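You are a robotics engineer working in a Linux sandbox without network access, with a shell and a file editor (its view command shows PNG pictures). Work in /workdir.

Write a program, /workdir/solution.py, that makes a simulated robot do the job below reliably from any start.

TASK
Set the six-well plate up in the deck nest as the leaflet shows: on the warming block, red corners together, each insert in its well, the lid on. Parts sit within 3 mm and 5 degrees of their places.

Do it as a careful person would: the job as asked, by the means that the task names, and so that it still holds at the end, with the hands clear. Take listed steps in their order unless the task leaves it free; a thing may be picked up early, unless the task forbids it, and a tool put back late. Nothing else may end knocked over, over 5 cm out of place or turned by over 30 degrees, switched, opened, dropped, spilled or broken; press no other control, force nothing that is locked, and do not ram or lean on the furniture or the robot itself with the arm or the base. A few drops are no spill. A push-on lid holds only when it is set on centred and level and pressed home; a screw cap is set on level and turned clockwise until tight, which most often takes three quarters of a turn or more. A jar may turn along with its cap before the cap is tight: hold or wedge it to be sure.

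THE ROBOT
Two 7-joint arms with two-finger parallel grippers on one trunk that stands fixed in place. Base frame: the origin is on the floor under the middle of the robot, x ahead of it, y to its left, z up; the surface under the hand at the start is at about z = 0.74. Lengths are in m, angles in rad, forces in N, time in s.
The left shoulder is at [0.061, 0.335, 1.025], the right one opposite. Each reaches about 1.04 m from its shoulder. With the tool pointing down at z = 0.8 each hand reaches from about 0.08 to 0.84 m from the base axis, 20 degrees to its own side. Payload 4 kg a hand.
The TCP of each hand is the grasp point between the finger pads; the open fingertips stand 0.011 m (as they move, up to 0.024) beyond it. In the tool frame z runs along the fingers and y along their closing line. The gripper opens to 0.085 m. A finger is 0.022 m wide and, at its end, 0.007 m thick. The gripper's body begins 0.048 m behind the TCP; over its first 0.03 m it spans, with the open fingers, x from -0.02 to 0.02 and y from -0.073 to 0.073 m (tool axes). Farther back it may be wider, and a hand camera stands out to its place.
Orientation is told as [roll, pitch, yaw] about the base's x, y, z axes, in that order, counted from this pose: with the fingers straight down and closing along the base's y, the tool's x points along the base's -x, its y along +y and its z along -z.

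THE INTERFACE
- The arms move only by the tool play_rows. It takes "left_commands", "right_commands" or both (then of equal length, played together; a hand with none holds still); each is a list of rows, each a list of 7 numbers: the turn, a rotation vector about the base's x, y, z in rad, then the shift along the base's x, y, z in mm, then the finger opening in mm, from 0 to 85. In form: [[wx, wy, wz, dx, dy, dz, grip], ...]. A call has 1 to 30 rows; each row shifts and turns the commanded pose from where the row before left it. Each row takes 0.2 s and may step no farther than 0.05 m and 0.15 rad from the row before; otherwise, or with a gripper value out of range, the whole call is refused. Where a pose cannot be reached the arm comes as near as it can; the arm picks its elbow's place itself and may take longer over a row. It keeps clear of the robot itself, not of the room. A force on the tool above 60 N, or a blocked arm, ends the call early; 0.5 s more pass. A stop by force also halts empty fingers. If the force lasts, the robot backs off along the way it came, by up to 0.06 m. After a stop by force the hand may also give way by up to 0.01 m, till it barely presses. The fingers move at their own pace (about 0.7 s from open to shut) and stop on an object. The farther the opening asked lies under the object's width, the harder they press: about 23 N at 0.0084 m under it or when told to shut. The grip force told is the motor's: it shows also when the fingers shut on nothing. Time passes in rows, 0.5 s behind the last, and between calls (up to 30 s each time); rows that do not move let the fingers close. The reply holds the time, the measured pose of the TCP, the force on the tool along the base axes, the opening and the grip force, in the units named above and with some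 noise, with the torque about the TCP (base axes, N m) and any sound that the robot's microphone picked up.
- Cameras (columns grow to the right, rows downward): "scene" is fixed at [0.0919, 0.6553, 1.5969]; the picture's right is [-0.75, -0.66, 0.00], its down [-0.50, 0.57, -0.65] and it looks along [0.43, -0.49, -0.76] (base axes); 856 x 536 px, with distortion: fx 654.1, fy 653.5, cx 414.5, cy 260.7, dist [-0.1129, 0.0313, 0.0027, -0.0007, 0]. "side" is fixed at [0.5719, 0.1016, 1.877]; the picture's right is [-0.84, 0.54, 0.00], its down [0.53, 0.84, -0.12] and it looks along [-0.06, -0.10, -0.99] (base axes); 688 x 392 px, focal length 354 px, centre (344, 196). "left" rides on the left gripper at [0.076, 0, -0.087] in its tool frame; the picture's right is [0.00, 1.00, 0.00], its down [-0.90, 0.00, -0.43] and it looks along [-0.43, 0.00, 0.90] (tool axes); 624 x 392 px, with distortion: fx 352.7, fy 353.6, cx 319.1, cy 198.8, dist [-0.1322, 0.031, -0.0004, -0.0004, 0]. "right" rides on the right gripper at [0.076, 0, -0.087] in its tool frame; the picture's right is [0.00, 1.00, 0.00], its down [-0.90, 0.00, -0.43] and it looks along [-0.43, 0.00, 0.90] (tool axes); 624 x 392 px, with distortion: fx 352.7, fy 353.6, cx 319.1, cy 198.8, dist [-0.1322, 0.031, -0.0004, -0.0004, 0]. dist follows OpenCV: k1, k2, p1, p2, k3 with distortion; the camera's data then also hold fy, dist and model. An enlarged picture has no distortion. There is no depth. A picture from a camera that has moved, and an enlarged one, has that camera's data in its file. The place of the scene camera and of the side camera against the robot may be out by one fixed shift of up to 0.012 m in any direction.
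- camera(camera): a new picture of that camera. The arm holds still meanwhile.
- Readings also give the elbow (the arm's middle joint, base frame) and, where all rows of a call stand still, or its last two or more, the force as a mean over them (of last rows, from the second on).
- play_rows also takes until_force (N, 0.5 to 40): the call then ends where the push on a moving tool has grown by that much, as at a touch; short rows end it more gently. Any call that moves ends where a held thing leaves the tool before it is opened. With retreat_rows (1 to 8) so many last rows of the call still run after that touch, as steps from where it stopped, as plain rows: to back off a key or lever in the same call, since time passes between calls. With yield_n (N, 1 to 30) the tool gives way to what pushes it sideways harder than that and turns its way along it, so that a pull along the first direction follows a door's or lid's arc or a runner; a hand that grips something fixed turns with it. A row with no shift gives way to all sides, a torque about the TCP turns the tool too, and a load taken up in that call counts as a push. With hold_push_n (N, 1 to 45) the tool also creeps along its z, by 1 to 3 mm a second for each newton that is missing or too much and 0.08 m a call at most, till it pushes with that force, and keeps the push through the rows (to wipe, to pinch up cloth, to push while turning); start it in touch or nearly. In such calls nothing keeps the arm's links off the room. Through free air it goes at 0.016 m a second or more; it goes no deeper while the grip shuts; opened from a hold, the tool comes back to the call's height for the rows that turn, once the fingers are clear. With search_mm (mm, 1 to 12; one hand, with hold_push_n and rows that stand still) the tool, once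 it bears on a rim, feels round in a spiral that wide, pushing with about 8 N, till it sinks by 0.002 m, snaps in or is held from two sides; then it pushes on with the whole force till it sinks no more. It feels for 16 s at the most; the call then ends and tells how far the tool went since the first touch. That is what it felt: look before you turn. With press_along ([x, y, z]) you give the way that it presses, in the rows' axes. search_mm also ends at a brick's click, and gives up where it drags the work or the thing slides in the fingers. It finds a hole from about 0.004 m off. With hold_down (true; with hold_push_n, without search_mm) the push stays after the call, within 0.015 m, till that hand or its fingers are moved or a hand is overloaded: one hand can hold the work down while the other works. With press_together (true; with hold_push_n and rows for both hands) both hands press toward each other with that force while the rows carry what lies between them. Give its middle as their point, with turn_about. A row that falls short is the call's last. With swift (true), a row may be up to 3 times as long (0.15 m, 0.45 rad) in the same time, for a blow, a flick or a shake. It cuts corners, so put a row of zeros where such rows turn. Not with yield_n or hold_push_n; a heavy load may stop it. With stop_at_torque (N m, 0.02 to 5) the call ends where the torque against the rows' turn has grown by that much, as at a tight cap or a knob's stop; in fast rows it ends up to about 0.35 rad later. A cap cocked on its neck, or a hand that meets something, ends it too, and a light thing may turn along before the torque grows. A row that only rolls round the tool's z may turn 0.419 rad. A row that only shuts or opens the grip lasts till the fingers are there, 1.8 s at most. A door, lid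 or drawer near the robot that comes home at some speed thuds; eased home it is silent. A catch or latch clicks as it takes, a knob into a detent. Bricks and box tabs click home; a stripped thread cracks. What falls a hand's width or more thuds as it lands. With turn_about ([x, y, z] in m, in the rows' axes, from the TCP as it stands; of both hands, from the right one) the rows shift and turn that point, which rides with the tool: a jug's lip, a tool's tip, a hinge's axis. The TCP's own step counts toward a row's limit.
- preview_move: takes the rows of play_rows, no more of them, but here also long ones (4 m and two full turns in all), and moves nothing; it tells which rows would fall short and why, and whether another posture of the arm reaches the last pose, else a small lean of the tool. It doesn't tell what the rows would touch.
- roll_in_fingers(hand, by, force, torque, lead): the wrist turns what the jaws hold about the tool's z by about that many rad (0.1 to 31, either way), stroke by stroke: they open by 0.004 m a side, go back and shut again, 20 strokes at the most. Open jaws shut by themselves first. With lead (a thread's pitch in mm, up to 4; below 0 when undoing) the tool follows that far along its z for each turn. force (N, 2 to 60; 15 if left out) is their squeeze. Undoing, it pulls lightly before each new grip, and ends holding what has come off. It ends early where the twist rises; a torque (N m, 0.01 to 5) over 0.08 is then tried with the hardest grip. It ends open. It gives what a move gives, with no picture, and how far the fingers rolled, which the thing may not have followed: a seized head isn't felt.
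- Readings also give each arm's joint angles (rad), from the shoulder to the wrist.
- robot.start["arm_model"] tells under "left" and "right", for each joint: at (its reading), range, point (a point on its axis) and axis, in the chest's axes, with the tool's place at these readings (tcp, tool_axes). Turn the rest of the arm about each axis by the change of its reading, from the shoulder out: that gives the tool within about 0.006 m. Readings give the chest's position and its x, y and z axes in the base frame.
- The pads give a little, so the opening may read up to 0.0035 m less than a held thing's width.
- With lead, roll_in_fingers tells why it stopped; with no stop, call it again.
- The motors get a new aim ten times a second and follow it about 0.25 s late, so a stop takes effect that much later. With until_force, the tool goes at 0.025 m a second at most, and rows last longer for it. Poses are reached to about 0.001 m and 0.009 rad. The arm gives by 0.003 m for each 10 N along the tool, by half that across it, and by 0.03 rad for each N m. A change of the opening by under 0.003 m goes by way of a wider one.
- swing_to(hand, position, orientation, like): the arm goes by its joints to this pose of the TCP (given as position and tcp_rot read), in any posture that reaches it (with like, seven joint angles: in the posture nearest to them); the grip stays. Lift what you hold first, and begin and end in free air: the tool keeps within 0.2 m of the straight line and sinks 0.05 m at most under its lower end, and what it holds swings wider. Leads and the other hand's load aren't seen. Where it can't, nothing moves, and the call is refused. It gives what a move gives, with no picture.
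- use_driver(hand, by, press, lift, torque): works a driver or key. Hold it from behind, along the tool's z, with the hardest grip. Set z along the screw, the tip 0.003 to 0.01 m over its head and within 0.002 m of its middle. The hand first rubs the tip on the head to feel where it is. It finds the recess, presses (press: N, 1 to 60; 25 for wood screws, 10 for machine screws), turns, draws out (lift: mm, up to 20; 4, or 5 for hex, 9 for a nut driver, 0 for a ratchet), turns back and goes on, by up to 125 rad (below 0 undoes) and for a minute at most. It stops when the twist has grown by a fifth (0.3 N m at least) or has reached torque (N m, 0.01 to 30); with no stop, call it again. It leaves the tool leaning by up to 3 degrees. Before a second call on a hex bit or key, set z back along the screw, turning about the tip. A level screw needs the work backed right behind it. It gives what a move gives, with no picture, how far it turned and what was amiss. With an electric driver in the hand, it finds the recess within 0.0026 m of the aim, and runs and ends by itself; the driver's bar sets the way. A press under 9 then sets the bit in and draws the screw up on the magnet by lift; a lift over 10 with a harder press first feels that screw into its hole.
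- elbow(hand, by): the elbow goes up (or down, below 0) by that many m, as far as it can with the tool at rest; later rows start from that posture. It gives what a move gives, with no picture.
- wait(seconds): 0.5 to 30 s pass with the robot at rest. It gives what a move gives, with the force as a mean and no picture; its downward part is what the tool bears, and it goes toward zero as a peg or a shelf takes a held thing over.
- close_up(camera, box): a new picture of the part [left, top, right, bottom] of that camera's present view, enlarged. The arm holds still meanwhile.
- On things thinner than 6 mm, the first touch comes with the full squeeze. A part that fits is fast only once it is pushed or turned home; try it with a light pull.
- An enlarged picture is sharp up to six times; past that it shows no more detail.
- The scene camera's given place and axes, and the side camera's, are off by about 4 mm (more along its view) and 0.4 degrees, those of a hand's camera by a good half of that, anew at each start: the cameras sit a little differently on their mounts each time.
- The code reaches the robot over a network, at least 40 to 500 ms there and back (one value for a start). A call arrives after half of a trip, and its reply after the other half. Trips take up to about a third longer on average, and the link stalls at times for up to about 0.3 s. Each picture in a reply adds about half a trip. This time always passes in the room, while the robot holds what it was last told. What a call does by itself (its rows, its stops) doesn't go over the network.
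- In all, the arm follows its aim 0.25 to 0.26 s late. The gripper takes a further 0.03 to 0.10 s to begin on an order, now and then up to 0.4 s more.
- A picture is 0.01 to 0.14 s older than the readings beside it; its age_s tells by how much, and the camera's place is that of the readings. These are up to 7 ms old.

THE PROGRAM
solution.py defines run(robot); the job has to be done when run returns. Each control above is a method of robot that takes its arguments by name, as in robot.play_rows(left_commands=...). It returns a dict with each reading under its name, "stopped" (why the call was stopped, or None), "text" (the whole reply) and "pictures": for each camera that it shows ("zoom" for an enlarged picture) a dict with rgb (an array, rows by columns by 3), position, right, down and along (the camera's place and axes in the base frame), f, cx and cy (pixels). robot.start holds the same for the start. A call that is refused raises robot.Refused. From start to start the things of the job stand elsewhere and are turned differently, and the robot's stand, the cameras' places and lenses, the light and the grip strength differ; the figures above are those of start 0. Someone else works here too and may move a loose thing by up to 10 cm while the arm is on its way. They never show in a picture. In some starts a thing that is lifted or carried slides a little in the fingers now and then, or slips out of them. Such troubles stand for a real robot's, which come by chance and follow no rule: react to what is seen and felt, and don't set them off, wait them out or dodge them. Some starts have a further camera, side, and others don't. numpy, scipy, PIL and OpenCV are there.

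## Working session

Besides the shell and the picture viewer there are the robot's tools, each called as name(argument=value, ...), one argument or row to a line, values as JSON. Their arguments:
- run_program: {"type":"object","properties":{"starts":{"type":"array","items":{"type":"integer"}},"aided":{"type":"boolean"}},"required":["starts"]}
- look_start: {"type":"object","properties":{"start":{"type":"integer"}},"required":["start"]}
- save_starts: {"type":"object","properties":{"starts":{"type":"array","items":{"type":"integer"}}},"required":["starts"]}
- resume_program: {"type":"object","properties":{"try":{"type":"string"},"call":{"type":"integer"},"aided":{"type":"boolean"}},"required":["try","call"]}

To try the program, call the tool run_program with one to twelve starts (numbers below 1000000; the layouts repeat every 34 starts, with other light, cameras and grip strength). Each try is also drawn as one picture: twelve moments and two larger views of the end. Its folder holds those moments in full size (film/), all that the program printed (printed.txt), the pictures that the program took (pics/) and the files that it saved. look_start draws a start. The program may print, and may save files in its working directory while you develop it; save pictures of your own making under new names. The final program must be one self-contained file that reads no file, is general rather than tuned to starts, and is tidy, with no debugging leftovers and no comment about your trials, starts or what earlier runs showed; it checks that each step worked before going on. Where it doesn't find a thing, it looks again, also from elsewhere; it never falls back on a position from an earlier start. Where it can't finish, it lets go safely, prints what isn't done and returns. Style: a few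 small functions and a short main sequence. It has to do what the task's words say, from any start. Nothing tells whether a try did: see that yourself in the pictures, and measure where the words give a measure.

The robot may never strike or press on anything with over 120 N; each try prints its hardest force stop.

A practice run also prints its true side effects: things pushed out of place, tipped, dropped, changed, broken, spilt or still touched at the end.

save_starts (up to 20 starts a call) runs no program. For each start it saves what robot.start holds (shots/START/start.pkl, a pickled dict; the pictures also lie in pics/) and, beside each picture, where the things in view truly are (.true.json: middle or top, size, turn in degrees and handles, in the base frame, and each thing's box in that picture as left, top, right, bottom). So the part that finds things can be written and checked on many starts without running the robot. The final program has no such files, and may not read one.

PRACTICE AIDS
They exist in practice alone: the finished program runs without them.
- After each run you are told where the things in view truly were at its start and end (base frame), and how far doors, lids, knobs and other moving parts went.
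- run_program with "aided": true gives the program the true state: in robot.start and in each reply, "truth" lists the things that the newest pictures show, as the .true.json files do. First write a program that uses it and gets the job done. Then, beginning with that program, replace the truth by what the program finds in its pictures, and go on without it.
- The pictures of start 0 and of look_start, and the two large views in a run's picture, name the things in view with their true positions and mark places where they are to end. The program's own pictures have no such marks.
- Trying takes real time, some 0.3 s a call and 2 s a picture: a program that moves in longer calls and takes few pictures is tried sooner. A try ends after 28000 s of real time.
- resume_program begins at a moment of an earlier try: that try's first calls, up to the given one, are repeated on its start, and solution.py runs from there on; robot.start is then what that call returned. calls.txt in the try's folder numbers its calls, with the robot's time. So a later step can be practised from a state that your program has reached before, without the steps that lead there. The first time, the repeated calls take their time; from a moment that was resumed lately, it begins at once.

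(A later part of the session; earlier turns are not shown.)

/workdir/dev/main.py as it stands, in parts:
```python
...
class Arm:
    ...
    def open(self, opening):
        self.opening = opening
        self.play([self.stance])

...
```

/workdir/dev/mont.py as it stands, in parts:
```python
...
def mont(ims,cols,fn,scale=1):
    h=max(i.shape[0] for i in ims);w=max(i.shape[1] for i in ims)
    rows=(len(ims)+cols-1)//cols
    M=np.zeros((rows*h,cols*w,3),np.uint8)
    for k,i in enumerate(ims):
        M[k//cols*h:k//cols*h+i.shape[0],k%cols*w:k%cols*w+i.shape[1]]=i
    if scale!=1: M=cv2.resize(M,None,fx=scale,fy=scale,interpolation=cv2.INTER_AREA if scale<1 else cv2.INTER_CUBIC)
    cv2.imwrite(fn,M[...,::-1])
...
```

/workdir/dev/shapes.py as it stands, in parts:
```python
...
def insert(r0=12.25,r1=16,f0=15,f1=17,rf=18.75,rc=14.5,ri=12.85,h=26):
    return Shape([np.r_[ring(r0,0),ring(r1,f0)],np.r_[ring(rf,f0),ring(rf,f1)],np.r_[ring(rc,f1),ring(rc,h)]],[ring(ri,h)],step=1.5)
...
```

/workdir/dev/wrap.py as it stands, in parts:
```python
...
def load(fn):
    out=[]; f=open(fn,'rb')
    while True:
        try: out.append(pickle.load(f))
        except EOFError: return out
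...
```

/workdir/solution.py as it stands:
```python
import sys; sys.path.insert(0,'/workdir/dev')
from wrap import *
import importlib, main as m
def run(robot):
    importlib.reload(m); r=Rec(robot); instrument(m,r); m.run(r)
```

```bash
cd /workdir/dev; python lg.py 028 | cut -c1-170 | head -120; cat > ee.py <<'EOF'
import sys,glob,re,os; sys.path.insert(0,'/workdir/dev')
from wrap import *
for d in sorted(glob.glob(f'/workdir/runs/{sys.argv[1]}*')):
    rec=load(d+'/rec.pkl'); T=[r['truth'] for n,k,r in rec if n=='camera' and r.get('truth')]
    last=T[-1]; P={}
    lid=[x for x in last if 'lid' in x['name']][0]; X=round((lid['centre'][0]-.56)/.05)*.05+.56; Y=round((lid['centre'][1]-.02)/.05)*.05+.02
    out=[]
    for x in last:
        c=np.array(x['centre'][:2])-[X,Y]
        if 'insert' in x['name']: e=min(np.hypot(*(c-[a,b])) for a in (-.01956,.01956) for b in (-.03912,0,.03912))
        elif any(k in x['name'] for k in ('lid','plate','block')): e=np.hypot(*c)
        else: continue
        out.append(f"{x['name'].split()[-1][:3]} {e*1000:.1f}/{x['tilt']}")
    print(d[-10:],out,flush=True); del rec
EOF
python ee.py 028
```

```text
== 028_start53 blocked {'warming': [10.7], 'plate': [3.3, 3.0, 3.2], 'green': [2.3, 2.3, 2.3]}
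[302 132] PRINT The plate is set up.
== 028_start54 blocked {}
plate[100 54]   load 0.78 shift 6.4 [-0.5  6.0  0.0] gap 79.8 err[ 0.2 -0.1 -1.0] t0  t0.1)
[246 122] PLAN green insert (700.1,-380.8,740.1 y0.1 t0.0) r RELAY
[319 143] PRINT The plate is set up.
== 028_start55 blocked {}
plate[102 52]   load 0.78 shift 5.6 [-0.6  4.8 -0.3] gap 80.2 err[ 0.1 -0.2 -0.5] t0  t0.6)
[305 134] PRINT The plate is set up.
== 028_start56 blocked {'lid': [14.1]}
[116 56] PRINT Trying again: the fingers did not get the blue insert.
[137 96] found blue insert (446.2,-3.3,740.3 y-61.2 t0.0) err[ 0.2 -0.3  0.2] t0
[280 156] PRINT Trying again: the green insert slipped out of the fingers.
[301 194] found green insert (510.4,68.8,740.7 y61.9 t0.0) err[ 0.4 -0.2  0.6] t0
[358 210] PRINT The plate is set up.
== 028_start57 blocked {}
[259 112] PRINT Trying again: the lid is no longer where it was.
[279 165] found lid (676.1,-221.9,740.2 y110.6 t0.0) err[0.1 0.1 0.1] t0
[305 172] PRINT The plate is set up.
== 028_start68 blocked {'warming': [13.4, 12.9, 13.0]}
[294 101] PRINT The plate is set up.
== 028_start69 blocked {'yellow': [3.0, 3.0, 2.8, 3.0, 3.0, 2.8, 2.6, 2.6, 2.6]}
[75 46] PRINT Trying again: the warming block slipped out of the fingers.
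[96 83] found warming block (414.6,85.1,739.3 y104.5 t0.0) err[-0.4  0.1 -0.9] t0
[355 142] PRINT The plate is set up.
== 028_start70 blocked {'lid': [13.7, 13.7, 13.3]}
[98 49] PRINT Trying again: the plate slipped out of the fingers.
[118 98] found plate (670.8,152.5,739.4 y-97.8 t0.0) err[-0.2 -0.5 -0.7] t0
[151 106] PRINT Trying again: the fingers did not get the blue insert.
[163 107]   measure yellow insert 0.34 None d None 
[163 109]   lost ['yellow insert']
[172 150] found blue insert (459.1,-170.7,740.3 y-131.0 t0.0) err[ 0.1 -0.7  0.2] t0
[191 193] found yellow insert (767.9,-8.9,740.3 y122.4 t0.0) err[-0.1  0.1  0.2] t0
[371 259] PRINT The plate is set up.
== 028_start71 blocked {'warming': [13.9, 13.4, 13.9, 12.5, 13.0], 'blue': [4.6], 'lid': [14.2]}
[230 92] PRINT Trying again: the green insert is no longer where it was.
[252 133] found green insert (370.2,-10.3,739.9 y119.9 t0.0) err[ 0.2 -0.3 -0.2] t0
[334 158] PRINT The plate is set up.
== 028_start72 blocked {}
[112 53] PLAN blue insert (506.0,-304.8,740.2 y4.3 t0.0) rig RELAY
[304 172] PRINT The plate is set up.
== 028_start73 blocked {'warming': [9.4, 8.2, 4.0]}
[194 70] PRINT Trying again: the yellow insert is no longer where it was.
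[215 110] found yellow insert (555.0,172.0,740.4 y-56.8 t0.0) err[-0.0  0.0  0.3] t0
[263 146] PLAN green insert (586.7,-396.0,740.3 y9.6 t0.0) r RELAY
[335 168] PRINT The plate is set up.
== 028_start74 blocked {}
[166 66] PRINT Trying again: the yellow insert is no longer where it was.
[188 108] found yellow insert (659.5,-86.3,739.4 y62.2 t0.0) err[ 0.5 -0.3 -0.7] t0
green[278 136]   load 0.68 shift 2.3 [-0.9  1.0 -0.6] gap 27.9 err[-0.1 -0.5 -0.8] t0  t0.6)
[329 147] PRINT The plate is set up.
28_start53 ['blo 1.0/0', 'pla 1.4/0', 'ins 1.1/0', 'ins 2.0/0', 'ins 0.5/0', 'ins 1.0/0', 'ins 2.4/0', 'ins 1.9/0', 'lid 1.4/0']
28_start54 ['blo 1.0/0', 'pla 1.0/0', 'ins 0.5/0', 'ins 0.4/0', 'ins 0.5/0', 'ins 0.6/0', 'ins 1.9/0', 'ins 1.3/0', 'lid 1.0/0']
28_start55 ['blo 1.0/0', 'pla 1.4/0', 'ins 1.6/0', 'ins 2.0/0', 'ins 0.6/0', 'ins 1.0/0', 'ins 1.9/0', 'ins 1.3/0', 'lid 1.4/0']
28_start56 ['blo 0.0/0', 'pla 1.0/0', 'ins 1.4/0', 'ins 1.1/0', 'ins 1.2/0', 'ins 1.0/0', 'ins 1.9/0', 'ins 1.0/0', 'lid 0.0/0']
28_start57 ['blo 1.0/0', 'pla 0.0/0', 'ins 1.1/0', 'ins 1.1/0', 'ins 2.0/0', 'ins 0.5/0', 'ins 1.4/0', 'ins 1.9/0', 'lid 1.0/0']
28_start68 ['blo 0.0/0', 'pla 1.4/0', 'ins 1.1/0', 'ins 0.6/0', 'ins 2.6/0', 'ins 1.3/0', 'ins 1.8/0', 'ins 2.2/0', 'lid 1.0/0']
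28_start69 ['blo 1.0/0', 'pla 1.4/0', 'ins 1.0/0', 'ins 0.5/0', 'ins 0.6/0', 'ins 1.3/0', 'ins 0.4/0', 'ins 1.1/0', 'lid 1.4/0']
28_start70 ['blo 1.0/0', 'pla 0.0/0', 'ins 0.6/0', 'ins 0.6/0', 'ins 1.3/0', 'ins 1.0/0', 'ins 0.6/0', 'ins 1.7/0', 'lid 1.0/0']
28_start71 ['blo 0.0/0', 'pla 0.0/0', 'ins 1.8/0', 'ins 1.1/0', 'ins 1.2/0', 'ins 1.0/0', 'ins 1.8/0', 'ins 0.6/0', 'lid 1.0/0']
28_start72 ['blo 0.0/0', 'pla 0.0/0', 'ins 1.3/0', 'ins 1.1/0', 'ins 0.6/0', 'ins 0.5/0', 'ins 1.1/0', 'ins 1.0/0', 'lid 0.0/0']
28_start73 ['blo 1.0/0', 'pla 0.0/0', 'ins 1.0/0', 'ins 0.5/0', 'ins 0.6/0', 'ins 0.5/0', 'ins 1.1/0', 'ins 1.1/0', 'lid 1.0/0']
28_start74 ['blo 0.0/0', 'pla 1.0/0', 'ins 1.9/0', 'ins 1.1/0', 'ins 1.3/0', 'ins 1.0/0', 'ins 1.4/0', 'ins 2.0/0', 'lid 1.0/0']
```

```bash
cd /workdir; cp dev/main.py solution.py; cp dev/main.py dev/main_v6.py; grep -n "open(\|import \|#" solution.py
```

```text
7:import itertools
8:from contextlib import suppress
9:from dataclasses import dataclass, field
10:from functools import lru_cache
12:import cv2
13:import numpy as np
14:from scipy.ndimage import gaussian_filter, maximum_filter
15:from scipy.spatial import ConvexHull
16:from scipy.spatial.transform import Rotation
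25:# ---------------------------------------------------------------- geometry
137:# ---------------------------------------------------------------- the hand
187:# ---------------------------------------------------------------- the parts
292:# ---------------------------------------------------------------- seeing
485:# ---------------------------------------------------------------- the arms
596:    def open(self, opening):
605:# ---------------------------------------------------------------- the bench
694:# ---------------------------------------------------------------- finding things
934:# ---------------------------------------------------------------- planning
1014:# ---------------------------------------------------------------- handling
1028:    arm.open(0)
1030:        arm.open(grip.wide)
1067:    arm.open(arm.grip.loose)
```

run_program(
  starts=[24,25,26,27,28,29,30,31,32,33],
)

```text
start 24: the program ran to its end; ended at 594 s after 290 calls; force stops 0; side effects: none; picture: runs/029_start24/film.png
truly, at the start (base frame, m): warming block middle [0.53, 0.31, 0.745], turned 76.0 degrees; six-well plate middle [0.704, 0.208, 0.75], turned 75.0 degrees; blue well insert middle [0.554, -0.177, 0.753], turned -179.0 degrees; yellow well insert middle [0.436, -0.4, 0.753], turned 84.0 degrees; green well insert middle [0.631, -0.371, 0.753], turned 14.0 degrees; green well insert middle [0.452, -0.12, 0.753], turned 43.0 degrees; blue well insert middle [0.731, -0.047, 0.753], turned 112.0 degrees; yellow well insert middle [0.574, -0.234, 0.753], turned 12.0 degrees; deep lid middle [0.733, -0.229, 0.764], turned 2.0 degrees
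truly, at the end (base frame, m): warming block middle [0.61, -0.03, 0.791], turned 90.0 degrees; six-well plate middle [0.61, -0.03, 0.806], turned -90.0 degrees; blue well insert middle [0.591, -0.03, 0.814], turned 126.0 degrees; yellow well insert middle [0.63, -0.029, 0.814], turned 82.0 degrees; green well insert middle [0.59, 0.008, 0.814], turned -74.0 degrees; green well insert middle [0.629, -0.07, 0.814], turned -42.0 degrees; blue well insert middle [0.631, 0.009, 0.814], turned 118.0 degrees; yellow well insert middle [0.591, -0.068, 0.814], turned 63.0 degrees; deep lid middle [0.61, -0.031, 0.826], turned 90.0 degrees; cracked shelf middle [0.624, -0.567, 0.757], turned -178.0 degrees; shelf middle [0.575, -0.771, 0.882], turned -90.0 degrees; new shelf middle [0.575, -0.771, 0.847], turned -90.0 degrees; shelf middle [0.575, -0.771, 0.812], turned -90.0 degrees; shelf middle [0.575, -0.771, 0.777], turned -90.0 degrees
The plate is set up.

start 25: the program ran to its end; ended at 756 s after 338 calls; force stops 0; side effects: none; picture: runs/029_start25/film.png
truly, at the start (base frame, m): warming block middle [0.607, 0.353, 0.745], turned 15.0 degrees; six-well plate middle [0.776, 0.33, 0.75], turned -79.0 degrees; blue well insert middle [0.67, -0.029, 0.753], turned 143.0 degrees; yellow well insert middle [0.785, 0.207, 0.753], turned -6.0 degrees; green well insert middle [0.758, 0.06, 0.753], turned 82.0 degrees; green well insert middle [0.473, 0.097, 0.753], turned 142.0 degrees; blue well insert middle [0.39, -0.115, 0.753], turned -107.0 degrees; yellow well insert middle [0.565, 0.183, 0.753], turned 97.0 degrees; deep lid middle [0.732, -0.182, 0.764], turned -137.0 degrees; cracked shelf middle [0.674, -0.417, 0.757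], turned -178.0 degrees
truly, at the end (base frame, m): warming block middle [0.66, 0.12, 0.791], turned 90.0 degrees; six-well plate middle [0.66, 0.121, 0.806], turned -90.0 degrees; blue well insert middle [0.68, 0.161, 0.814], turned 142.0 degrees; yellow well insert middle [0.641, 0.081, 0.814], turned -93.0 degrees; green well insert middle [0.64, 0.161, 0.814], turned -177.0 degrees; green well insert middle [0.68, 0.082, 0.814], turned -169.0 degrees; blue well insert middle [0.641, 0.121, 0.814], turned -132.0 degrees; yellow well insert middle [0.679, 0.12, 0.814], turned 102.0 degrees; deep lid middle [0.66, 0.121, 0.826], turned -90.0 degrees; shelf middle [0.625, -0.621, 0.882], turned -90.0 degrees; new shelf middle [0.625, -0.621, 0.847], turned -90.0 degrees; shelf middle [0.625, -0.621, 0.812], turned -90.0 degrees; shelf middle [0.625, -0.621, 0.777], turned -90.0 degrees; cracked shelf middle [0.674, -0.417, 0.757], turned -178.0 degrees
The plate is set up.

start 26: the program ran to its end; ended at 716 s after 319 calls; force stops 0; side effects: none; picture: runs/029_start26/film.png
truly, at the start (base frame, m): warming block middle [0.412, 0.3, 0.745], turned -31.0 degrees; six-well plate middle [0.587, 0.325, 0.75], turned -136.0 degrees; blue well insert middle [0.471, -0.258, 0.753], turned 32.0 degrees; yellow well insert middle [0.405, 0.098, 0.753], turned 133.0 degrees; green well insert middle [0.327, 0.084, 0.753], turned -17.0 degrees; green well insert middle [0.356, -0.033, 0.753], turned 140.0 degrees; blue well insert middle [0.346, -0.105, 0.753], turned -51.0 degrees; yellow well insert middle [0.71, 0.131, 0.753], turned 54.0 degrees; deep lid middle [0.615, -0.142, 0.764], turned 62.0 degrees; cracked shelf middle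 [0.574, -0.417, 0.757], turned -178.0 degrees
truly, at the end (base frame, m): warming block middle [0.56, 0.12, 0.791], turned -90.0 degrees; six-well plate middle [0.56, 0.12, 0.806], turned -90.0 degrees; blue well insert middle [0.58, 0.16, 0.814], turned 25.0 degrees; yellow well insert middle [0.541, 0.081, 0.814], turned 179.0 degrees; green well insert middle [0.579, 0.08, 0.814], turned -59.0 degrees; green well insert middle [0.541, 0.16, 0.814], turned -125.0 degrees; blue well insert middle [0.541, 0.121, 0.814], turned -92.0 degrees; yellow well insert middle [0.581, 0.119, 0.814], turned 107.0 degrees; deep lid middle [0.56, 0.121, 0.826], turned 90.0 degrees; shelf middle [0.525, -0.621, 0.882], turned -90.0 degrees; new shelf middle [0.525, -0.621, 0.847], turned -90.0 degrees; shelf middle [0.525, -0.621, 0.812], turned -90.0 degrees; shelf middle [0.525, -0.621, 0.777], turned -90.0 degrees; cracked shelf middle [0.574, -0.417, 0.757], turned -178.0 degrees
Trying again: the yellow insert is no longer where it was.
The plate is set up.

start 27: the program ran to its end; ended at 840 s after 314 calls; force stops 0; side effects: none; picture: runs/029_start27/film.png
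truly, at the start (base frame, m): warming block middle [0.439, -0.143, 0.745], turned 96.0 degrees; six-well plate middle [0.515, 0.173, 0.75], turned 114.0 degrees; blue well insert middle [0.667, -0.151, 0.753], turned 158.0 degrees; yellow well insert middle [0.8, -0.305, 0.753], turned 96.0 degrees; green well insert middle [0.481, 0.058, 0.753], turned 0.0 degrees; green well insert middle [0.596, -0.187, 0.753], turned 63.0 degrees; blue well insert middle [0.749, -0.055, 0.753], turned -1.0 degrees; yellow well insert middle [0.725, 0.048, 0.753], turned -101.0 degrees; deep lid middle [0.646, -0.426, 0.764], turned -153.0 degrees
truly, at the end (base frame, m): warming block middle [0.61, -0.029, 0.791], turned 90.0 degrees; six-well plate middle [0.61, -0.029, 0.806], turned -90.0 degrees; blue well insert middle [0.591, -0.028, 0.814], turned 130.0 degrees; yellow well insert middle [0.588, -0.068, 0.814], turned 54.0 degrees; green well insert middle [0.629, -0.068, 0.814], turned 70.0 degrees; green well insert middle [0.591, 0.01, 0.814], turned 98.0 degrees; blue well insert middle [0.629, 0.01, 0.814], turned 0.0 degrees; yellow well insert middle [0.629, -0.029, 0.814], turned -156.0 degrees; deep lid middle [0.61, -0.029, 0.826], turned -90.0 degrees; cracked shelf middle [0.624, -0.567, 0.757], turned -178.0 degrees; shelf middle [0.575, -0.771, 0.882], turned -90.0 degrees; new shelf middle [0.575, -0.771, 0.847], turned -90.0 degrees; shelf middle [0.575, -0.771, 0.812], turned -90.0 degrees; shelf middle [0.575, -0.771, 0.777], turned -90.0 degrees
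The plate is set up.

start 28: the program ran to its end; ended at 955 s after 356 calls; force stops 0; side effects: none; picture: runs/029_start28/film.png
truly, at the start (base frame, m): warming block middle [0.601, 0.292, 0.745], turned -15.0 degrees; six-well plate middle [0.772, 0.233, 0.75], turned 72.0 degrees; blue well insert middle [0.417, -0.284, 0.753], turned -128.0 degrees; yellow well insert middle [0.736, -0.391, 0.753], turned 117.0 degrees; green well insert middle [0.517, -0.023, 0.753], turned 153.0 degrees; green well insert middle [0.609, -0.297, 0.753], turned -56.0 degrees; blue well insert middle [0.475, -0.219, 0.753], turned 74.0 degrees; yellow well insert middle [0.759, 0.008, 0.753], turned -88.0 degrees; deep lid middle [0.72, -0.176, 0.764], turned 127.0 degrees
truly, at the end (base frame, m): warming block middle [0.66, 0.019, 0.791], turned -90.0 degrees; six-well plate middle [0.66, 0.02, 0.806], turned -89.0 degrees; blue well insert middle [0.679, 0.06, 0.814], turned -145.0 degrees; yellow well insert middle [0.641, -0.019, 0.814], turned 58.0 degrees; green well insert middle [0.681, -0.019, 0.814], turned 10.0 degrees; green well insert middle [0.64, 0.058, 0.814], turned 41.0 degrees; blue well insert middle [0.64, 0.02, 0.814], turned 55.0 degrees; yellow well insert middle [0.68, 0.02, 0.814], turned -128.0 degrees; deep lid middle [0.659, 0.02, 0.826], turned 91.0 degrees; shelf middle [0.625, -0.721, 0.882], turned -90.0 degrees; cracked shelf middle [0.674, -0.517, 0.757], turned -178.0 degrees; new shelf middle [0.625, -0.721, 0.847], turned -90.0 degrees; shelf middle [0.625, -0.721, 0.812], turned -90.0 degrees; shelf middle [0.625, -0.721, 0.777], turned -90.0 degrees
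Trying again: the green insert is no longer where it was.
Trying again: the green insert slipped out of the fingers.
The plate is set up.

start 29: the program ran to its end; ended at 678 s after 294 calls; force stops 0; side effects: none; picture: runs/029_start29/film.png
truly, at the start (base frame, m): warming block middle [0.458, 0.219, 0.745], turned 68.0 degrees; six-well plate middle [0.713, 0.314, 0.75], turned -49.0 degrees; blue well insert middle [0.474, 0.07, 0.753], turned 32.0 degrees; yellow well insert middle [0.714, -0.228, 0.753], turned -159.0 degrees; green well insert middle [0.427, -0.182, 0.753], turned 38.0 degrees; green well insert middle [0.456, 0.009, 0.753], turned -178.0 degrees; blue well insert middle [0.517, -0.223, 0.753], turned -163.0 degrees; yellow well insert middle [0.721, 0.08, 0.753], turned -128.0 degrees; deep lid middle [0.653, -0.084, 0.764], turned -84.0 degrees; cracked shelf middle [0.624, -0.417, 0.757], turned -178.0 degrees; shelf middle [0.575, -0.621, 0.882], turned -90.0 degrees; new shelf middle [0.575, -0.621, 0.847], turned -90.0 degrees; shelf middle [0.575, -0.621, 0.812], turned -90.0 degrees; shelf middle [0.575, -0.621, 0.777], turned -90.0 degrees
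truly, at the end (base frame, m): warming block middle [0.609, 0.12, 0.791], turned 90.0 degrees; six-well plate middle [0.609, 0.12, 0.806], turned -90.0 degrees; blue well insert middle [0.63, 0.16, 0.814], turned 36.0 degrees; yellow well insert middle [0.59, 0.08, 0.814], turned -161.0 degrees; green well insert middle [0.629, 0.08, 0.814], turned -80.0 degrees; green well insert middle [0.589, 0.159, 0.814], turned -175.0 degrees; blue well insert middle [0.589, 0.12, 0.814], turned 137.0 degrees; yellow well insert middle [0.63, 0.12, 0.814], turned -129.0 degrees; deep lid middle [0.609, 0.121, 0.826], turned -90.0 degrees; shelf middle [0.575, -0.621, 0.882], turned -90.0 degrees; new shelf middle [0.575, -0.621, 0.847], turned -90.0 degrees; shelf middle [0.575, -0.621, 0.812], turned -90.0 degrees; shelf middle [0.575, -0.621, 0.777], turned -90.0 degrees; cracked shelf middle [0.624, -0.417, 0.757], turned -178.0 degrees
The plate is set up.

start 30: the program ran to its end; ended at 858 s after 372 calls; force stops 0; side effects: none; picture: runs/029_start30/film.png
truly, at the start (base frame, m): warming block middle [0.404, 0.009, 0.745], turned 67.0 degrees; six-well plate middle [0.587, 0.173, 0.75], turned 21.0 degrees; blue well insert middle [0.532, 0.035, 0.753], turned -104.0 degrees; yellow well insert middle [0.71, -0.082, 0.753], turned 159.0 degrees; green well insert middle [0.333, -0.297, 0.753], turned -27.0 degrees; green well insert middle [0.555, -0.218, 0.753], turned 7.0 degrees; blue well insert middle [0.674, -0.412, 0.753], turned 67.0 degrees; yellow well insert middle [0.497, -0.135, 0.753], turned -88.0 degrees; deep lid middle [0.669, -0.25, 0.764], turned 175.0 degrees; cracked shelf middle [0.624, -0.617, 0.757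], turned -178.0 degrees; shelf middle [0.575, -0.821, 0.882], turned -90.0 degrees
truly, at the end (base frame, m): warming block middle [0.611, -0.079, 0.791], turned 90.0 degrees; six-well plate middle [0.609, -0.08, 0.806], turned -90.0 degrees; blue well insert middle [0.629, -0.041, 0.814], turned -98.0 degrees; yellow well insert middle [0.629, -0.08, 0.814], turned -124.0 degrees; green well insert middle [0.59, -0.041, 0.814], turned -150.0 degrees; green well insert middle [0.629, -0.12, 0.814], turned -113.0 degrees; blue well insert middle [0.589, -0.081, 0.814], turned -5.0 degrees; yellow well insert middle [0.589, -0.121, 0.814], turned 177.0 degrees; deep lid middle [0.61, -0.081, 0.826], turned 90.0 degrees; cracked shelf middle [0.624, -0.617, 0.757], turned -178.0 degrees; shelf middle [0.575, -0.821, 0.882], turned -90.0 degrees; new shelf middle [0.575, -0.821, 0.847], turned -90.0 degrees; shelf middle [0.575, -0.821, 0.812], turned -90.0 degrees
Trying again: the plate slipped out of the fingers.
Trying again: the plate is no longer where it was.
The plate is set up.

start 31: the program ran to its end; ended at 565 s after 304 calls; force stops 0; side effects: none; picture: runs/029_start31/film.png
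truly, at the start (base frame, m): warming block middle [0.553, 0.273, 0.745], turned -66.0 degrees; six-well plate middle [0.712, 0.328, 0.75], turned -122.0 degrees; blue well insert middle [0.5, -0.143, 0.753], turned -123.0 degrees; yellow well insert middle [0.382, -0.205, 0.753], turned -167.0 degrees; green well insert middle [0.759, -0.272, 0.753], turned 125.0 degrees; green well insert middle [0.632, -0.229, 0.753], turned -57.0 degrees; blue well insert middle [0.483, 0.052, 0.753], turned 178.0 degrees; yellow well insert middle [0.546, -0.058, 0.753], turned -72.0 degrees; deep lid middle [0.734, -0.112, 0.764], turned -107.0 degrees; cracked shelf middle [0.624, -0.467, 0.757], turned -178.0 degrees
truly, at the end (base frame, m): warming block middle [0.61, 0.071, 0.791], turned -90.0 degrees; six-well plate middle [0.61, 0.07, 0.806], turned -90.0 degrees; blue well insert middle [0.591, 0.068, 0.814], turned -146.0 degrees; yellow well insert middle [0.59, 0.031, 0.814], turned -171.0 degrees; green well insert middle [0.591, 0.11, 0.814], turned 36.0 degrees; green well insert middle [0.631, 0.031, 0.814], turned -56.0 degrees; blue well insert middle [0.629, 0.11, 0.814], turned -177.0 degrees; yellow well insert middle [0.631, 0.07, 0.814], turned -69.0 degrees; deep lid middle [0.61, 0.069, 0.826], turned -90.0 degrees; shelf middle [0.575, -0.671, 0.882], turned -90.0 degrees; new shelf middle [0.575, -0.671, 0.847], turned -90.0 degrees; shelf middle [0.575, -0.671, 0.812], turned -90.0 degrees; cracked shelf middle [0.624, -0.467, 0.757], turned -178.0 degrees; shelf middle [0.575, -0.671, 0.777], turned -90.0 degrees
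The plate is set up.

start 32: the program ran to its end; ended at 767 s after 299 calls; force stops 0; side effects: none; picture: runs/029_start32/film.png
truly, at the start (base frame, m): warming block middle [0.473, 0.299, 0.745], turned 103.0 degrees; six-well plate middle [0.715, 0.339, 0.75], turned 65.0 degrees; blue well insert middle [0.766, -0.211, 0.753], turned -93.0 degrees; yellow well insert middle [0.739, 0.054, 0.753], turned -129.0 degrees; green well insert middle [0.567, -0.113, 0.753], turned -62.0 degrees; green well insert middle [0.626, -0.265, 0.753], turned 81.0 degrees; blue well insert middle [0.565, -0.023, 0.753], turned -149.0 degrees; yellow well insert middle [0.39, 0.106, 0.753], turned 13.0 degrees; deep lid middle [0.7, -0.106, 0.764], turned -88.0 degrees; cracked shelf middle [0.624, -0.417, 0.757], turned -178.0 degrees; leaflet middle [0.905, 0.12, 0.873], turned -89.0 degrees
truly, at the end (base frame, m): warming block middle [0.61, 0.12, 0.791], turned 90.0 degrees; six-well plate middle [0.61, 0.12, 0.806], turned -90.0 degrees; blue well insert middle [0.59, 0.119, 0.814], turned -133.0 degrees; yellow well insert middle [0.63, 0.119, 0.814], turned -101.0 degrees; green well insert middle [0.59, 0.159, 0.814], turned -92.0 degrees; green well insert middle [0.631, 0.081, 0.814], turned 129.0 degrees; blue well insert middle [0.629, 0.161, 0.814], turned -144.0 degrees; yellow well insert middle [0.59, 0.08, 0.814], turned 2.0 degrees; deep lid middle [0.61, 0.121, 0.826], turned -90.0 degrees; shelf middle [0.575, -0.621, 0.882], turned -90.0 degrees; new shelf middle [0.575, -0.621, 0.847], turned -90.0 degrees; shelf middle [0.575, -0.621, 0.812], turned -90.0 degrees; shelf middle [0.575, -0.621, 0.777], turned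 -90.0 degrees; cracked shelf middle [0.624, -0.417, 0.757], turned -178.0 degrees
The plate is set up.

start 33: the program ran to its end; ended at 718 s after 324 calls; force stops 0; side effects: none; picture: runs/029_start33/film.png
truly, at the start (base frame, m): warming block middle [0.479, 0.29, 0.745], turned -17.0 degrees; six-well plate middle [0.752, 0.351, 0.75], turned -147.0 degrees; blue well insert middle [0.516, -0.207, 0.753], turned -166.0 degrees; yellow well insert middle [0.462, 0.017, 0.753], turned -72.0 degrees; green well insert middle [0.32, 0.025, 0.753], turned 171.0 degrees; green well insert middle [0.588, -0.09, 0.753], turned -149.0 degrees; blue well insert middle [0.467, -0.064, 0.753], turned -134.0 degrees; yellow well insert middle [0.435, -0.168, 0.753], turned -59.0 degrees; deep lid middle [0.612, -0.304, 0.764], turned 175.0 degrees; cracked shelf middle [0.574, -0.467, 0.757], turned -178.0 degrees
truly, at the end (base frame, m): warming block middle [0.56, 0.07, 0.791], turned -90.0 degrees; six-well plate middle [0.56, 0.07, 0.806], turned -90.0 degrees; blue well insert middle [0.541, 0.068, 0.814], turned 144.0 degrees; yellow well insert middle [0.58, 0.07, 0.814], turned 164.0 degrees; green well insert middle [0.58, 0.03, 0.814], turned -141.0 degrees; green well insert middle [0.541, 0.11, 0.814], turned -104.0 degrees; blue well insert middle [0.579, 0.108, 0.814], turned -141.0 degrees; yellow well insert middle [0.541, 0.03, 0.814], turned -53.0 degrees; deep lid middle [0.561, 0.07, 0.826], turned -90.0 degrees; shelf middle [0.525, -0.671, 0.882], turned -90.0 degrees; new shelf middle [0.525, -0.671, 0.847], turned -90.0 degrees; cracked shelf middle [0.574, -0.467, 0.757], turned -178.0 degrees; shelf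 middle [0.525, -0.671, 0.812], turned -90.0 degrees; shelf middle [0.525, -0.671, 0.777], turned -90.0 degrees
Trying again: the fingers did not get the yellow insert.
The plate is set up.
```

View /workdir/runs/029_start27/film.png

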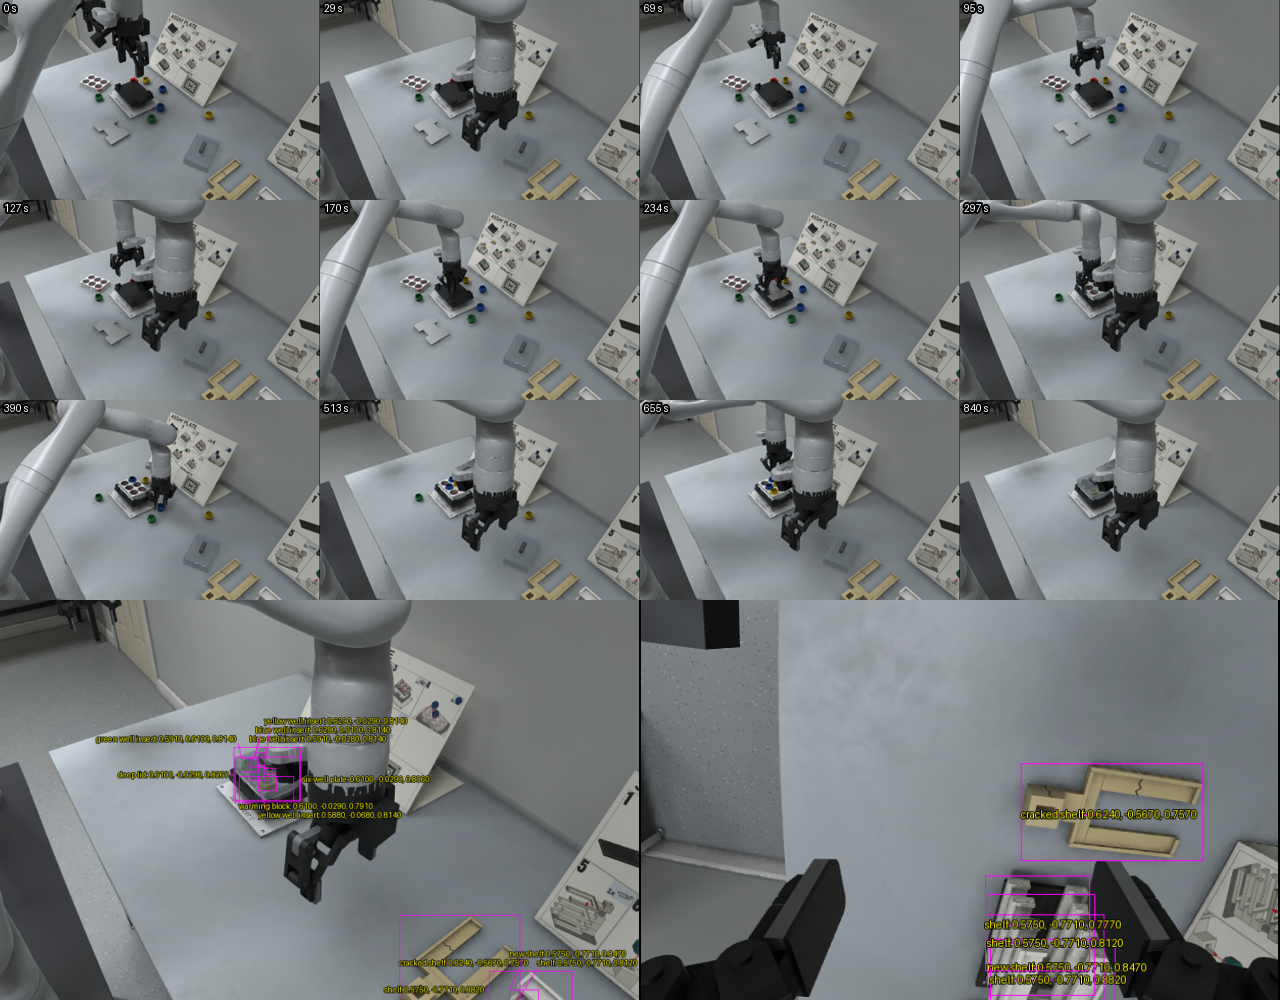

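```bash
cd /workdir/dev; ls ../runs/029_start27 ../runs/029_start27/film; sed -n '/PLAN green/,$p' ../runs/028_start68/log.txt | cut -c1-170
```

```text
../runs/029_start27:
calls.txt
film
film.png
pics
printed.txt
solution.py

../runs/029_start27/film:
00_0s.png
01_29s.png
02_69s.png
03_95s.png
04_127s.png
05_170s.png
06_234s.png
07_297s.png
08_390s.png
09_513s.png
10_655s.png
11_840s.png
[222 81] PLAN green insert (663.5,30.2,740.2 y-0.7 t0.0) right cost 2.24 0.0 28.5 [663.5  30.2 781.7   0.0  -0.0 -60.7] -> (579.2,81.8,801.2 y-89.8 t0.0)
[225 81]   measure green insert 0.75 (663.3,30.5,740.2 y-0.1 t0.0) d [-0.1  0.3 -0.0] err[-0.7  0.5  0.1] t0
[236 83]   load 0.66 shift 1.1 [-0.9  0.0 -0.3] gap 28.1 err[-0.0 -0.7  0.0] t0  t0.4)
[239 83]   sink 1 touch [ 0.0  0.1  0.0  0.0 -0.2 -0.1] [-0.8, -0.5, 0.2] [0.02, 0.01, 0.01]
[242 83]   let go [ 579.6   81.6  894.5    0.2   -0.4 -134.9]
[245 83]   measure blue insert 0.74 (579.1,159.8,801.2 y-89.9 t0.0) d [ 0.2 -0.2 -0.0] err[ 0.1 -0.2  0.1] t0
[245 84]   measure blue insert 0.75 (540.5,121.2,801.2 y-90.7 t0.0) d [ 0.6  0.5 -0.0] err[0.5 0.2 0.1] t0
[245 84]   measure yellow insert 0.77 (580.3,120.6,801.2 y-89.9 t0.0) d [ 1.2 -0.3 -0.0] err[0.3 0.6 0.1] t0
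[245 85]   measure yellow insert 0.78 (540.9,83.0,801.2 y-90.0 t0.0) d [ 0.8  1.4 -0.0] err[-0.1 -0.0  0.1] t0
[245 85]   measure green insert 0.76 (579.4,82.3,801.2 y-91.9 t0.0) d [ 0.3  0.6 -0.0] err[0.4 0.3 0.1] t0
[245 85]   seated [1, 1, 1, 1, 1, 1, 1, 0, 0]
[245 88] PLAN green insert (439.1,-259.5,740.2 y11.3 t0.0) right cost 2.0 0.0 28.5 [ 439.1 -259.5  781.7   -0.0    0.0 -138.7] -> (539.8,159.9,801.2 y-89.8 t0.0)
[248 88]   measure green insert 0.77 (438.9,-259.8,740.2 y12.2 t0.0) d [-0.2 -0.3  0.0] err[-0.1  0.2  0.1] t0
[258 91]   load 0.78 shift 1.6 [-0.5  0.8 -0.6] gap 29.2 err[-0.2  0.7 -0.2] t0  t0.5)
[262 91]   sink 1 touch [-0.3 -0.1 -0.5  0.1 -0.1 -0.2] [0.2, -0.7, 0.2] [-0.03, 0.03, -0.05]
[265 91]   let go [539.7 159.8 896.9   0.5   0.3 -45.1]
[268 91]   measure blue insert 0.64 (578.7,159.6,801.2 y-90.0 t0.0) d [-0.2 -0.4 -0.0] err[-0.3 -0.4  0.1] t0
[268 92]   measure blue insert 0.71 (540.2,121.1,801.2 y-89.5 t0.0) d [ 0.3  0.4 -0.0] err[0.2 0.1 0.1] t0
[268 92]   measure yellow insert 0.68 (579.8,120.4,801.2 y-91.1 t0.0) d [ 0.7 -0.5 -0.0] err[-0.2  0.4  0.1] t0
[268 93]   measure yellow insert 0.68 (540.4,82.6,801.2 y-91.5 t0.0) d [ 0.4  1.0 -0.0] err[-0.6 -0.4  0.1] t0
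[268 93]   measure green insert 0.61 (579.4,81.9,801.2 y-89.9 t0.0) d [ 0.2  0.2 -0.0] err[ 0.4 -0.1  0.1] t0
[268 93]   measure green insert 0.77 (538.9,160.1,801.2 y-88.5 t0.0) d [-0.9  0.2 -0.0] err[-0.1  0.1  0.1] t0
[268 94]   seated [1, 1, 1, 1, 1, 1, 1, 1, 0]
[268 94] PLAN lid (667.8,-249.1,740.2 y58.9 t0.0) right cost 0.69 0.0 14 [ 667.8 -249.1  798.3   -0.0   -0.0 -121.1] -> (559.5,120.8,802.2 y-89.8 t0.0)
[271 94]   measure lid 0.79 (667.6,-249.1,740.2 y59.1 t0.0) d [-0.2  0.1 -0.0] err[-0.4 -0.1  0.1] t0
[282 101]   load 0.44 shift 0.6 [ 0.1 -0.2  0.3] gap 13.8 err[-0.3  0.5  0.3] t0  t0.5)
[287 101]   sink 3 touch [ 0.0  0.2  0.4  0.1  0.1 -0.1] [0.7, 0.1, 0.2] [0.02, -0.03, 0.01]
[290 101]   let go [558.9 121.0 910.6  -0.2  -0.0 -89.9]
[293 101]   measure lid 0.56 (559.6,120.8,802.2 y-90.0 t0.0) d [ 0.1 -0.0 -0.0] err[-0.4 -0.2  0.1] t0
[293 101]   seated [1, 1, 1, 1, 1, 1, 1, 1, 1]
[294 101] PRINT The plate is set up.
```

```bash
cd /workdir/dev; ls ../runs/029_start27/pics | head -20; ls ../runs/029_start27/pics | wc -l; cat mont.py; cat ../runs/029_start27/pics/$(ls ../runs/029_start27/pics | grep json | sed -n 6p)
```

```text
000_left.json
000_left.png
000_right.json
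000_right.png
000_scene.json
000_scene.png
000_side.json
000_side.png
007_left.json
007_left.png
010_left.json
010_left.png
014_left.json
014_left.png
020_right.json
020_right.png
023_right.json
023_right.png
027_right.json
027_right.png
128
import pickle,cv2,numpy as np,sys
def mont(ims,cols,fn,scale=1):
    h=max(i.shape[0] for i in ims);w=max(i.shape[1] for i in ims)
    rows=(len(ims)+cols-1)//cols
    M=np.zeros((rows*h,cols*w,3),np.uint8)
    for k,i in enumerate(ims):
        M[k//cols*h:k//cols*h+i.shape[0],k%cols*w:k%cols*w+i.shape[1]]=i
    if scale!=1: M=cv2.resize(M,None,fx=scale,fy=scale,interpolation=cv2.INTER_AREA if scale<1 else cv2.INTER_CUBIC)
    cv2.imwrite(fn,M[...,::-1])
if __name__=='__main__':
  for g in range(4):
    ims=[]
    for s in range(g*6,g*6+6):
        st=pickle.load(open(f'shots/{s}/start.pkl','rb'))
        im=st['pictures']['scene']['rgb'].copy()
        cv2.putText(im,str(s),(10,30),0,1,(255,255,0),2)
        ims.append(im)
    mont(ims,2,f'dev/scene{g}.png')
{"position": [0.5304, 0.207, 1.1684], "right": [-0.145, 0.9892, 0.0247], "down": [0.9479, 0.1317, 0.29], "along": [0.2836, 0.0655, -0.9567], "f": 352.7, "cx": 319.1, "cy": 198.8, "fy": 353.6, "dist": [-0.1322, 0.031, -0.0004, -0.0004, 0], "model": "radial", "age_s": 0.045}
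```

```bash
cd /workdir/dev; cat > t2.py <<'EOF'
import glob,json,cv2,numpy as np
from mont import mont
N={24:(.61,-.03),25:(.66,.12),26:(.56,.12),27:(.61,-.03),28:(.66,.02),29:(.61,.12),30:(.61,-.08),31:(.61,.07),32:(.61,.12),33:(.56,.07)}
def warp(fn,c,z,half,n=300):
    J=json.load(open(fn[:-4]+'.json')); im=cv2.imread(fn)[...,::-1]
    u=np.linspace(half,-half,n); P=np.stack(np.broadcast_arrays(c[0]+u[:,None],c[1]+u[None],z),-1)-J['position']
    x=P@J['right']/(P@J['along']); y=P@J['down']/(P@J['along']); r=x*x+y*y; g=1+r*(J['dist'][0]+r*J['dist'][1])
    return cv2.remap(np.ascontiguousarray(im),(x*g*J['f']+J['cx']).astype('f4'),(y*g*J['fy']+J['cy']).astype('f4'),cv2.INTER_CUBIC)
A=[];B=[]
for s,c in N.items():
    fs=sorted(f for f in glob.glob(f'../runs/029_start{s}/pics/*.png') if '/000_' not in f)
    a=cv2.imread(fs[2])[:230,120:624,::-1]; a=cv2.resize(a,None,fx=1.3,fy=1.3,interpolation=cv2.INTER_CUBIC)
    e=warp(fs[-1],c,.825,.085,a.shape[0]); t=np.ascontiguousarray(np.hstack([a,e])); cv2.putText(t,str(s),(5,25),0,.8,(255,255,0),2); A.append(t)
mont(A,2,'a.png')
EOF
python t2.py
```

```text
(no output)
```

View /workdir/dev/a.png

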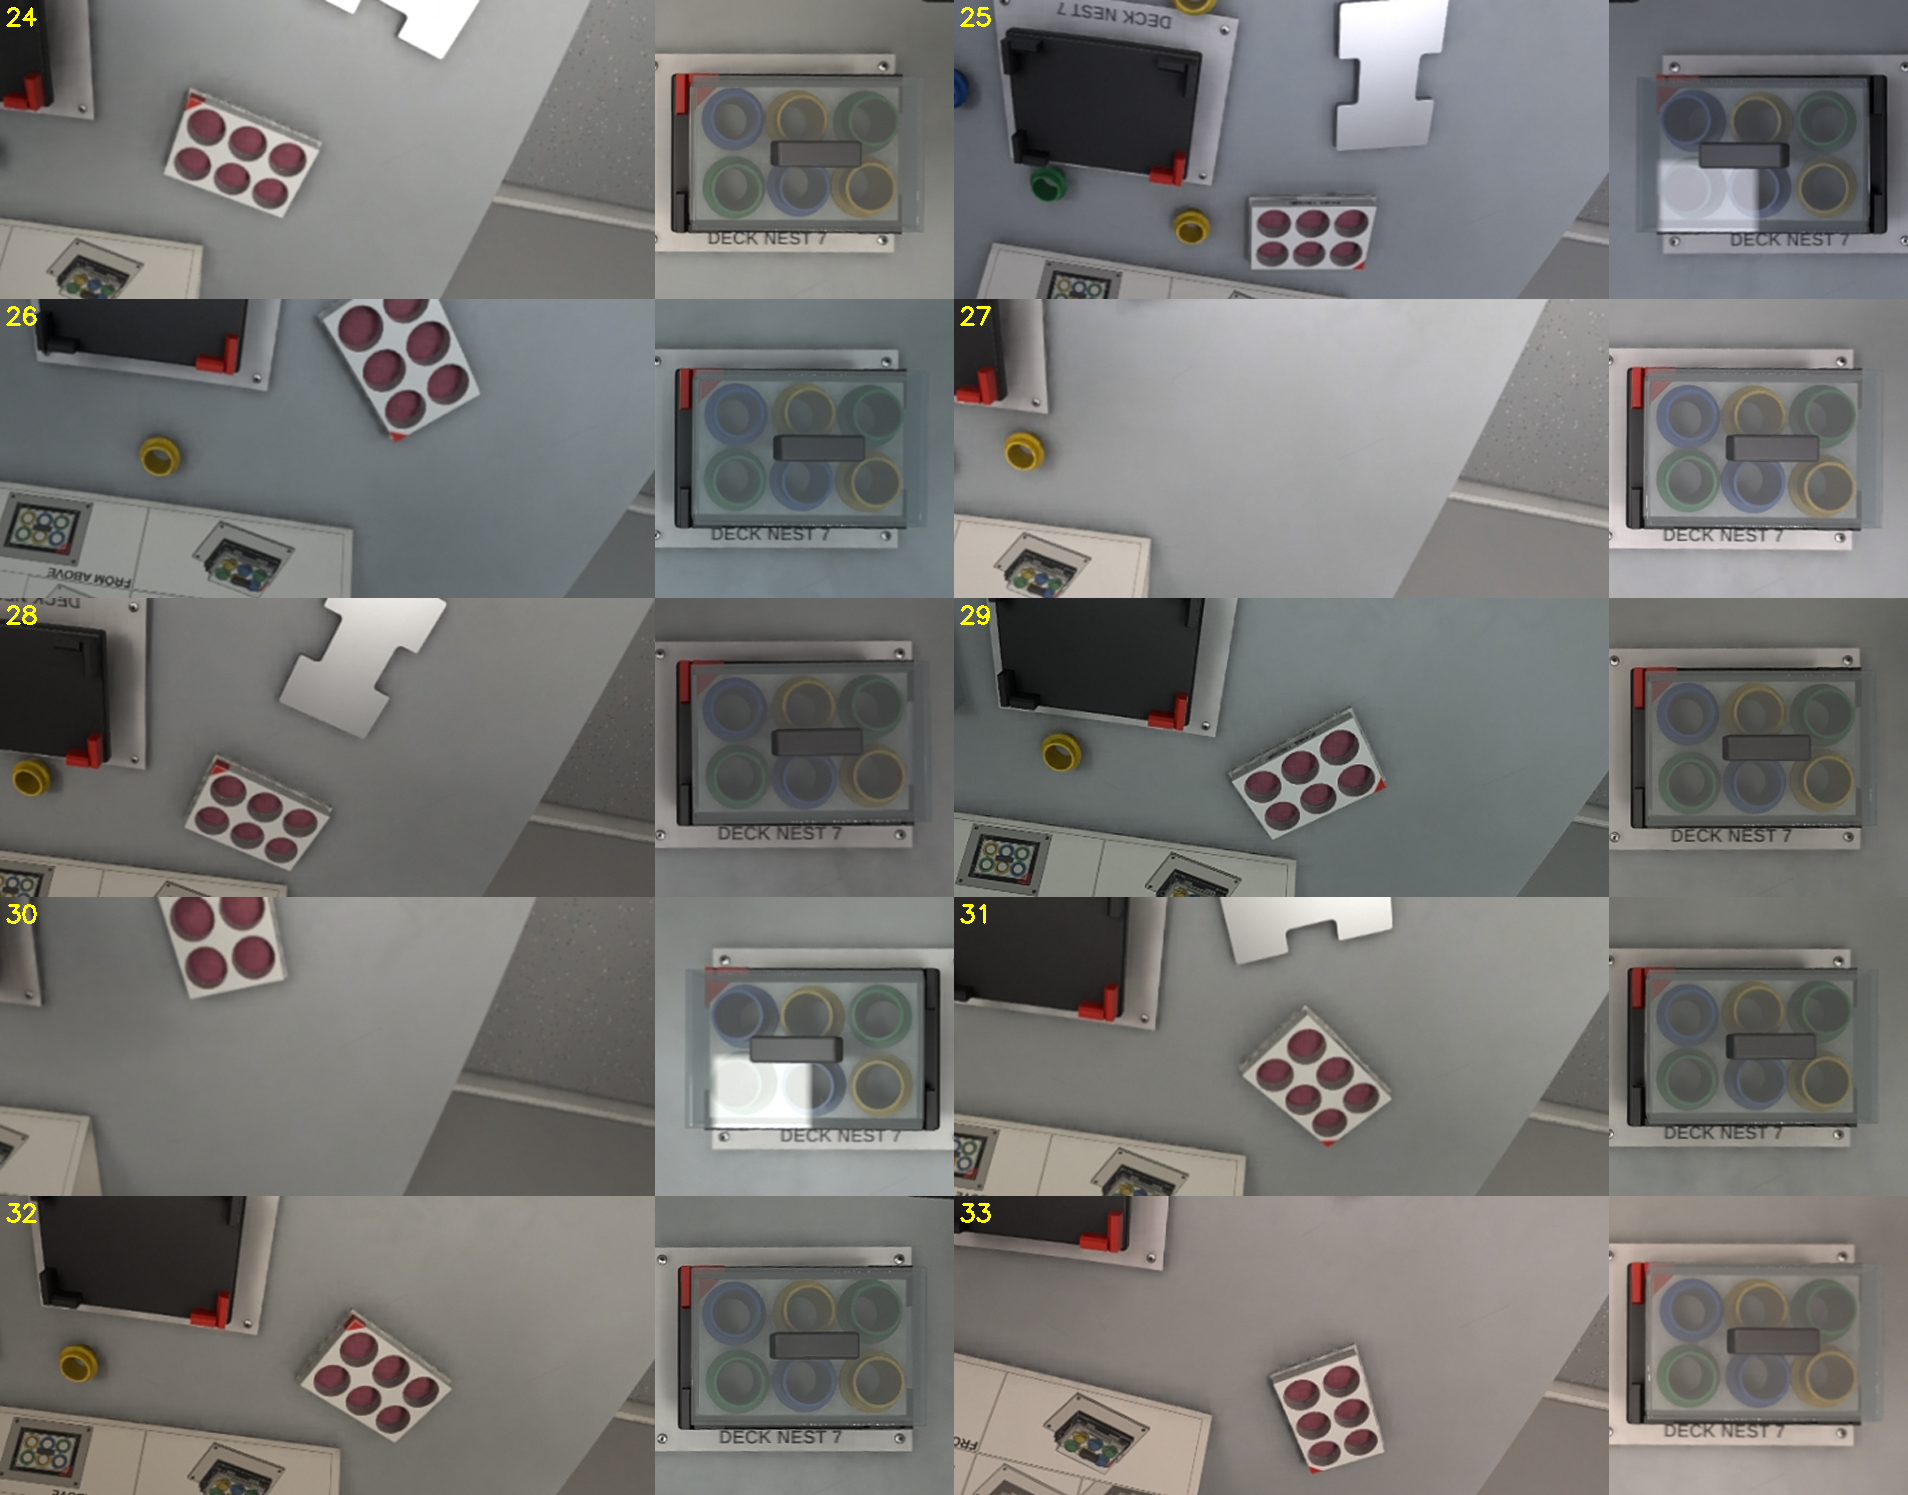

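```bash
cd /workdir/dev; cat > t3.py <<'EOF'
import glob,json,cv2,numpy as np
from mont import mont
N={24:(.61,-.03),25:(.66,.12),26:(.56,.12),27:(.61,-.03),28:(.66,.02),29:(.61,.12),30:(.61,-.08),31:(.61,.07),32:(.61,.12),33:(.56,.07)}
def warp(fn,c,n=(300,620)):
    J=json.load(open(fn[:-4]+'.json')); im=cv2.imread(fn)[...,::-1]
    h=np.linspace(.125,-.02,n[0])[:,None]; w=np.linspace(.15,-.15,n[1])[None]
    P=np.stack(np.broadcast_arrays(c[0]+.22+h*.49,c[1]+w,.74+h*.87),-1)-J['position']
    x=P@J['right']/(P@J['along']); y=P@J['down']/(P@J['along']); r=x*x+y*y; d=J.get('dist',[0,0]); g=1+r*(d[0]+r*d[1])
    u=(x*g*J['f']+J['cx']).astype('f4'); v=(y*g*J.get('fy',J['f'])+J['cy']).astype('f4')
    ok=(u>0)&(u<im.shape[1])&(v>0)&(v<250)&(r<1.5)
    return ok[:,150:470].mean()*np.hypot(u[0,310]-u[-1,310],v[0,310]-v[-1,310])**.3,cv2.remap(np.ascontiguousarray(im),u,v,cv2.INTER_CUBIC)
A=[]
for s,c in N.items():
    fs=sorted(f for f in glob.glob(f'../runs/029_start{s}/pics/*.png') if '/000_' not in f)
    t=max((warp(f,c) for f in fs),key=lambda p:p[0])[1]; cv2.putText(t,str(s),(5,25),0,.8,(255,255,0),2); A.append(t)
mont(A,3,'a.png')
EOF
python t3.py
```

```text
(no output)
```

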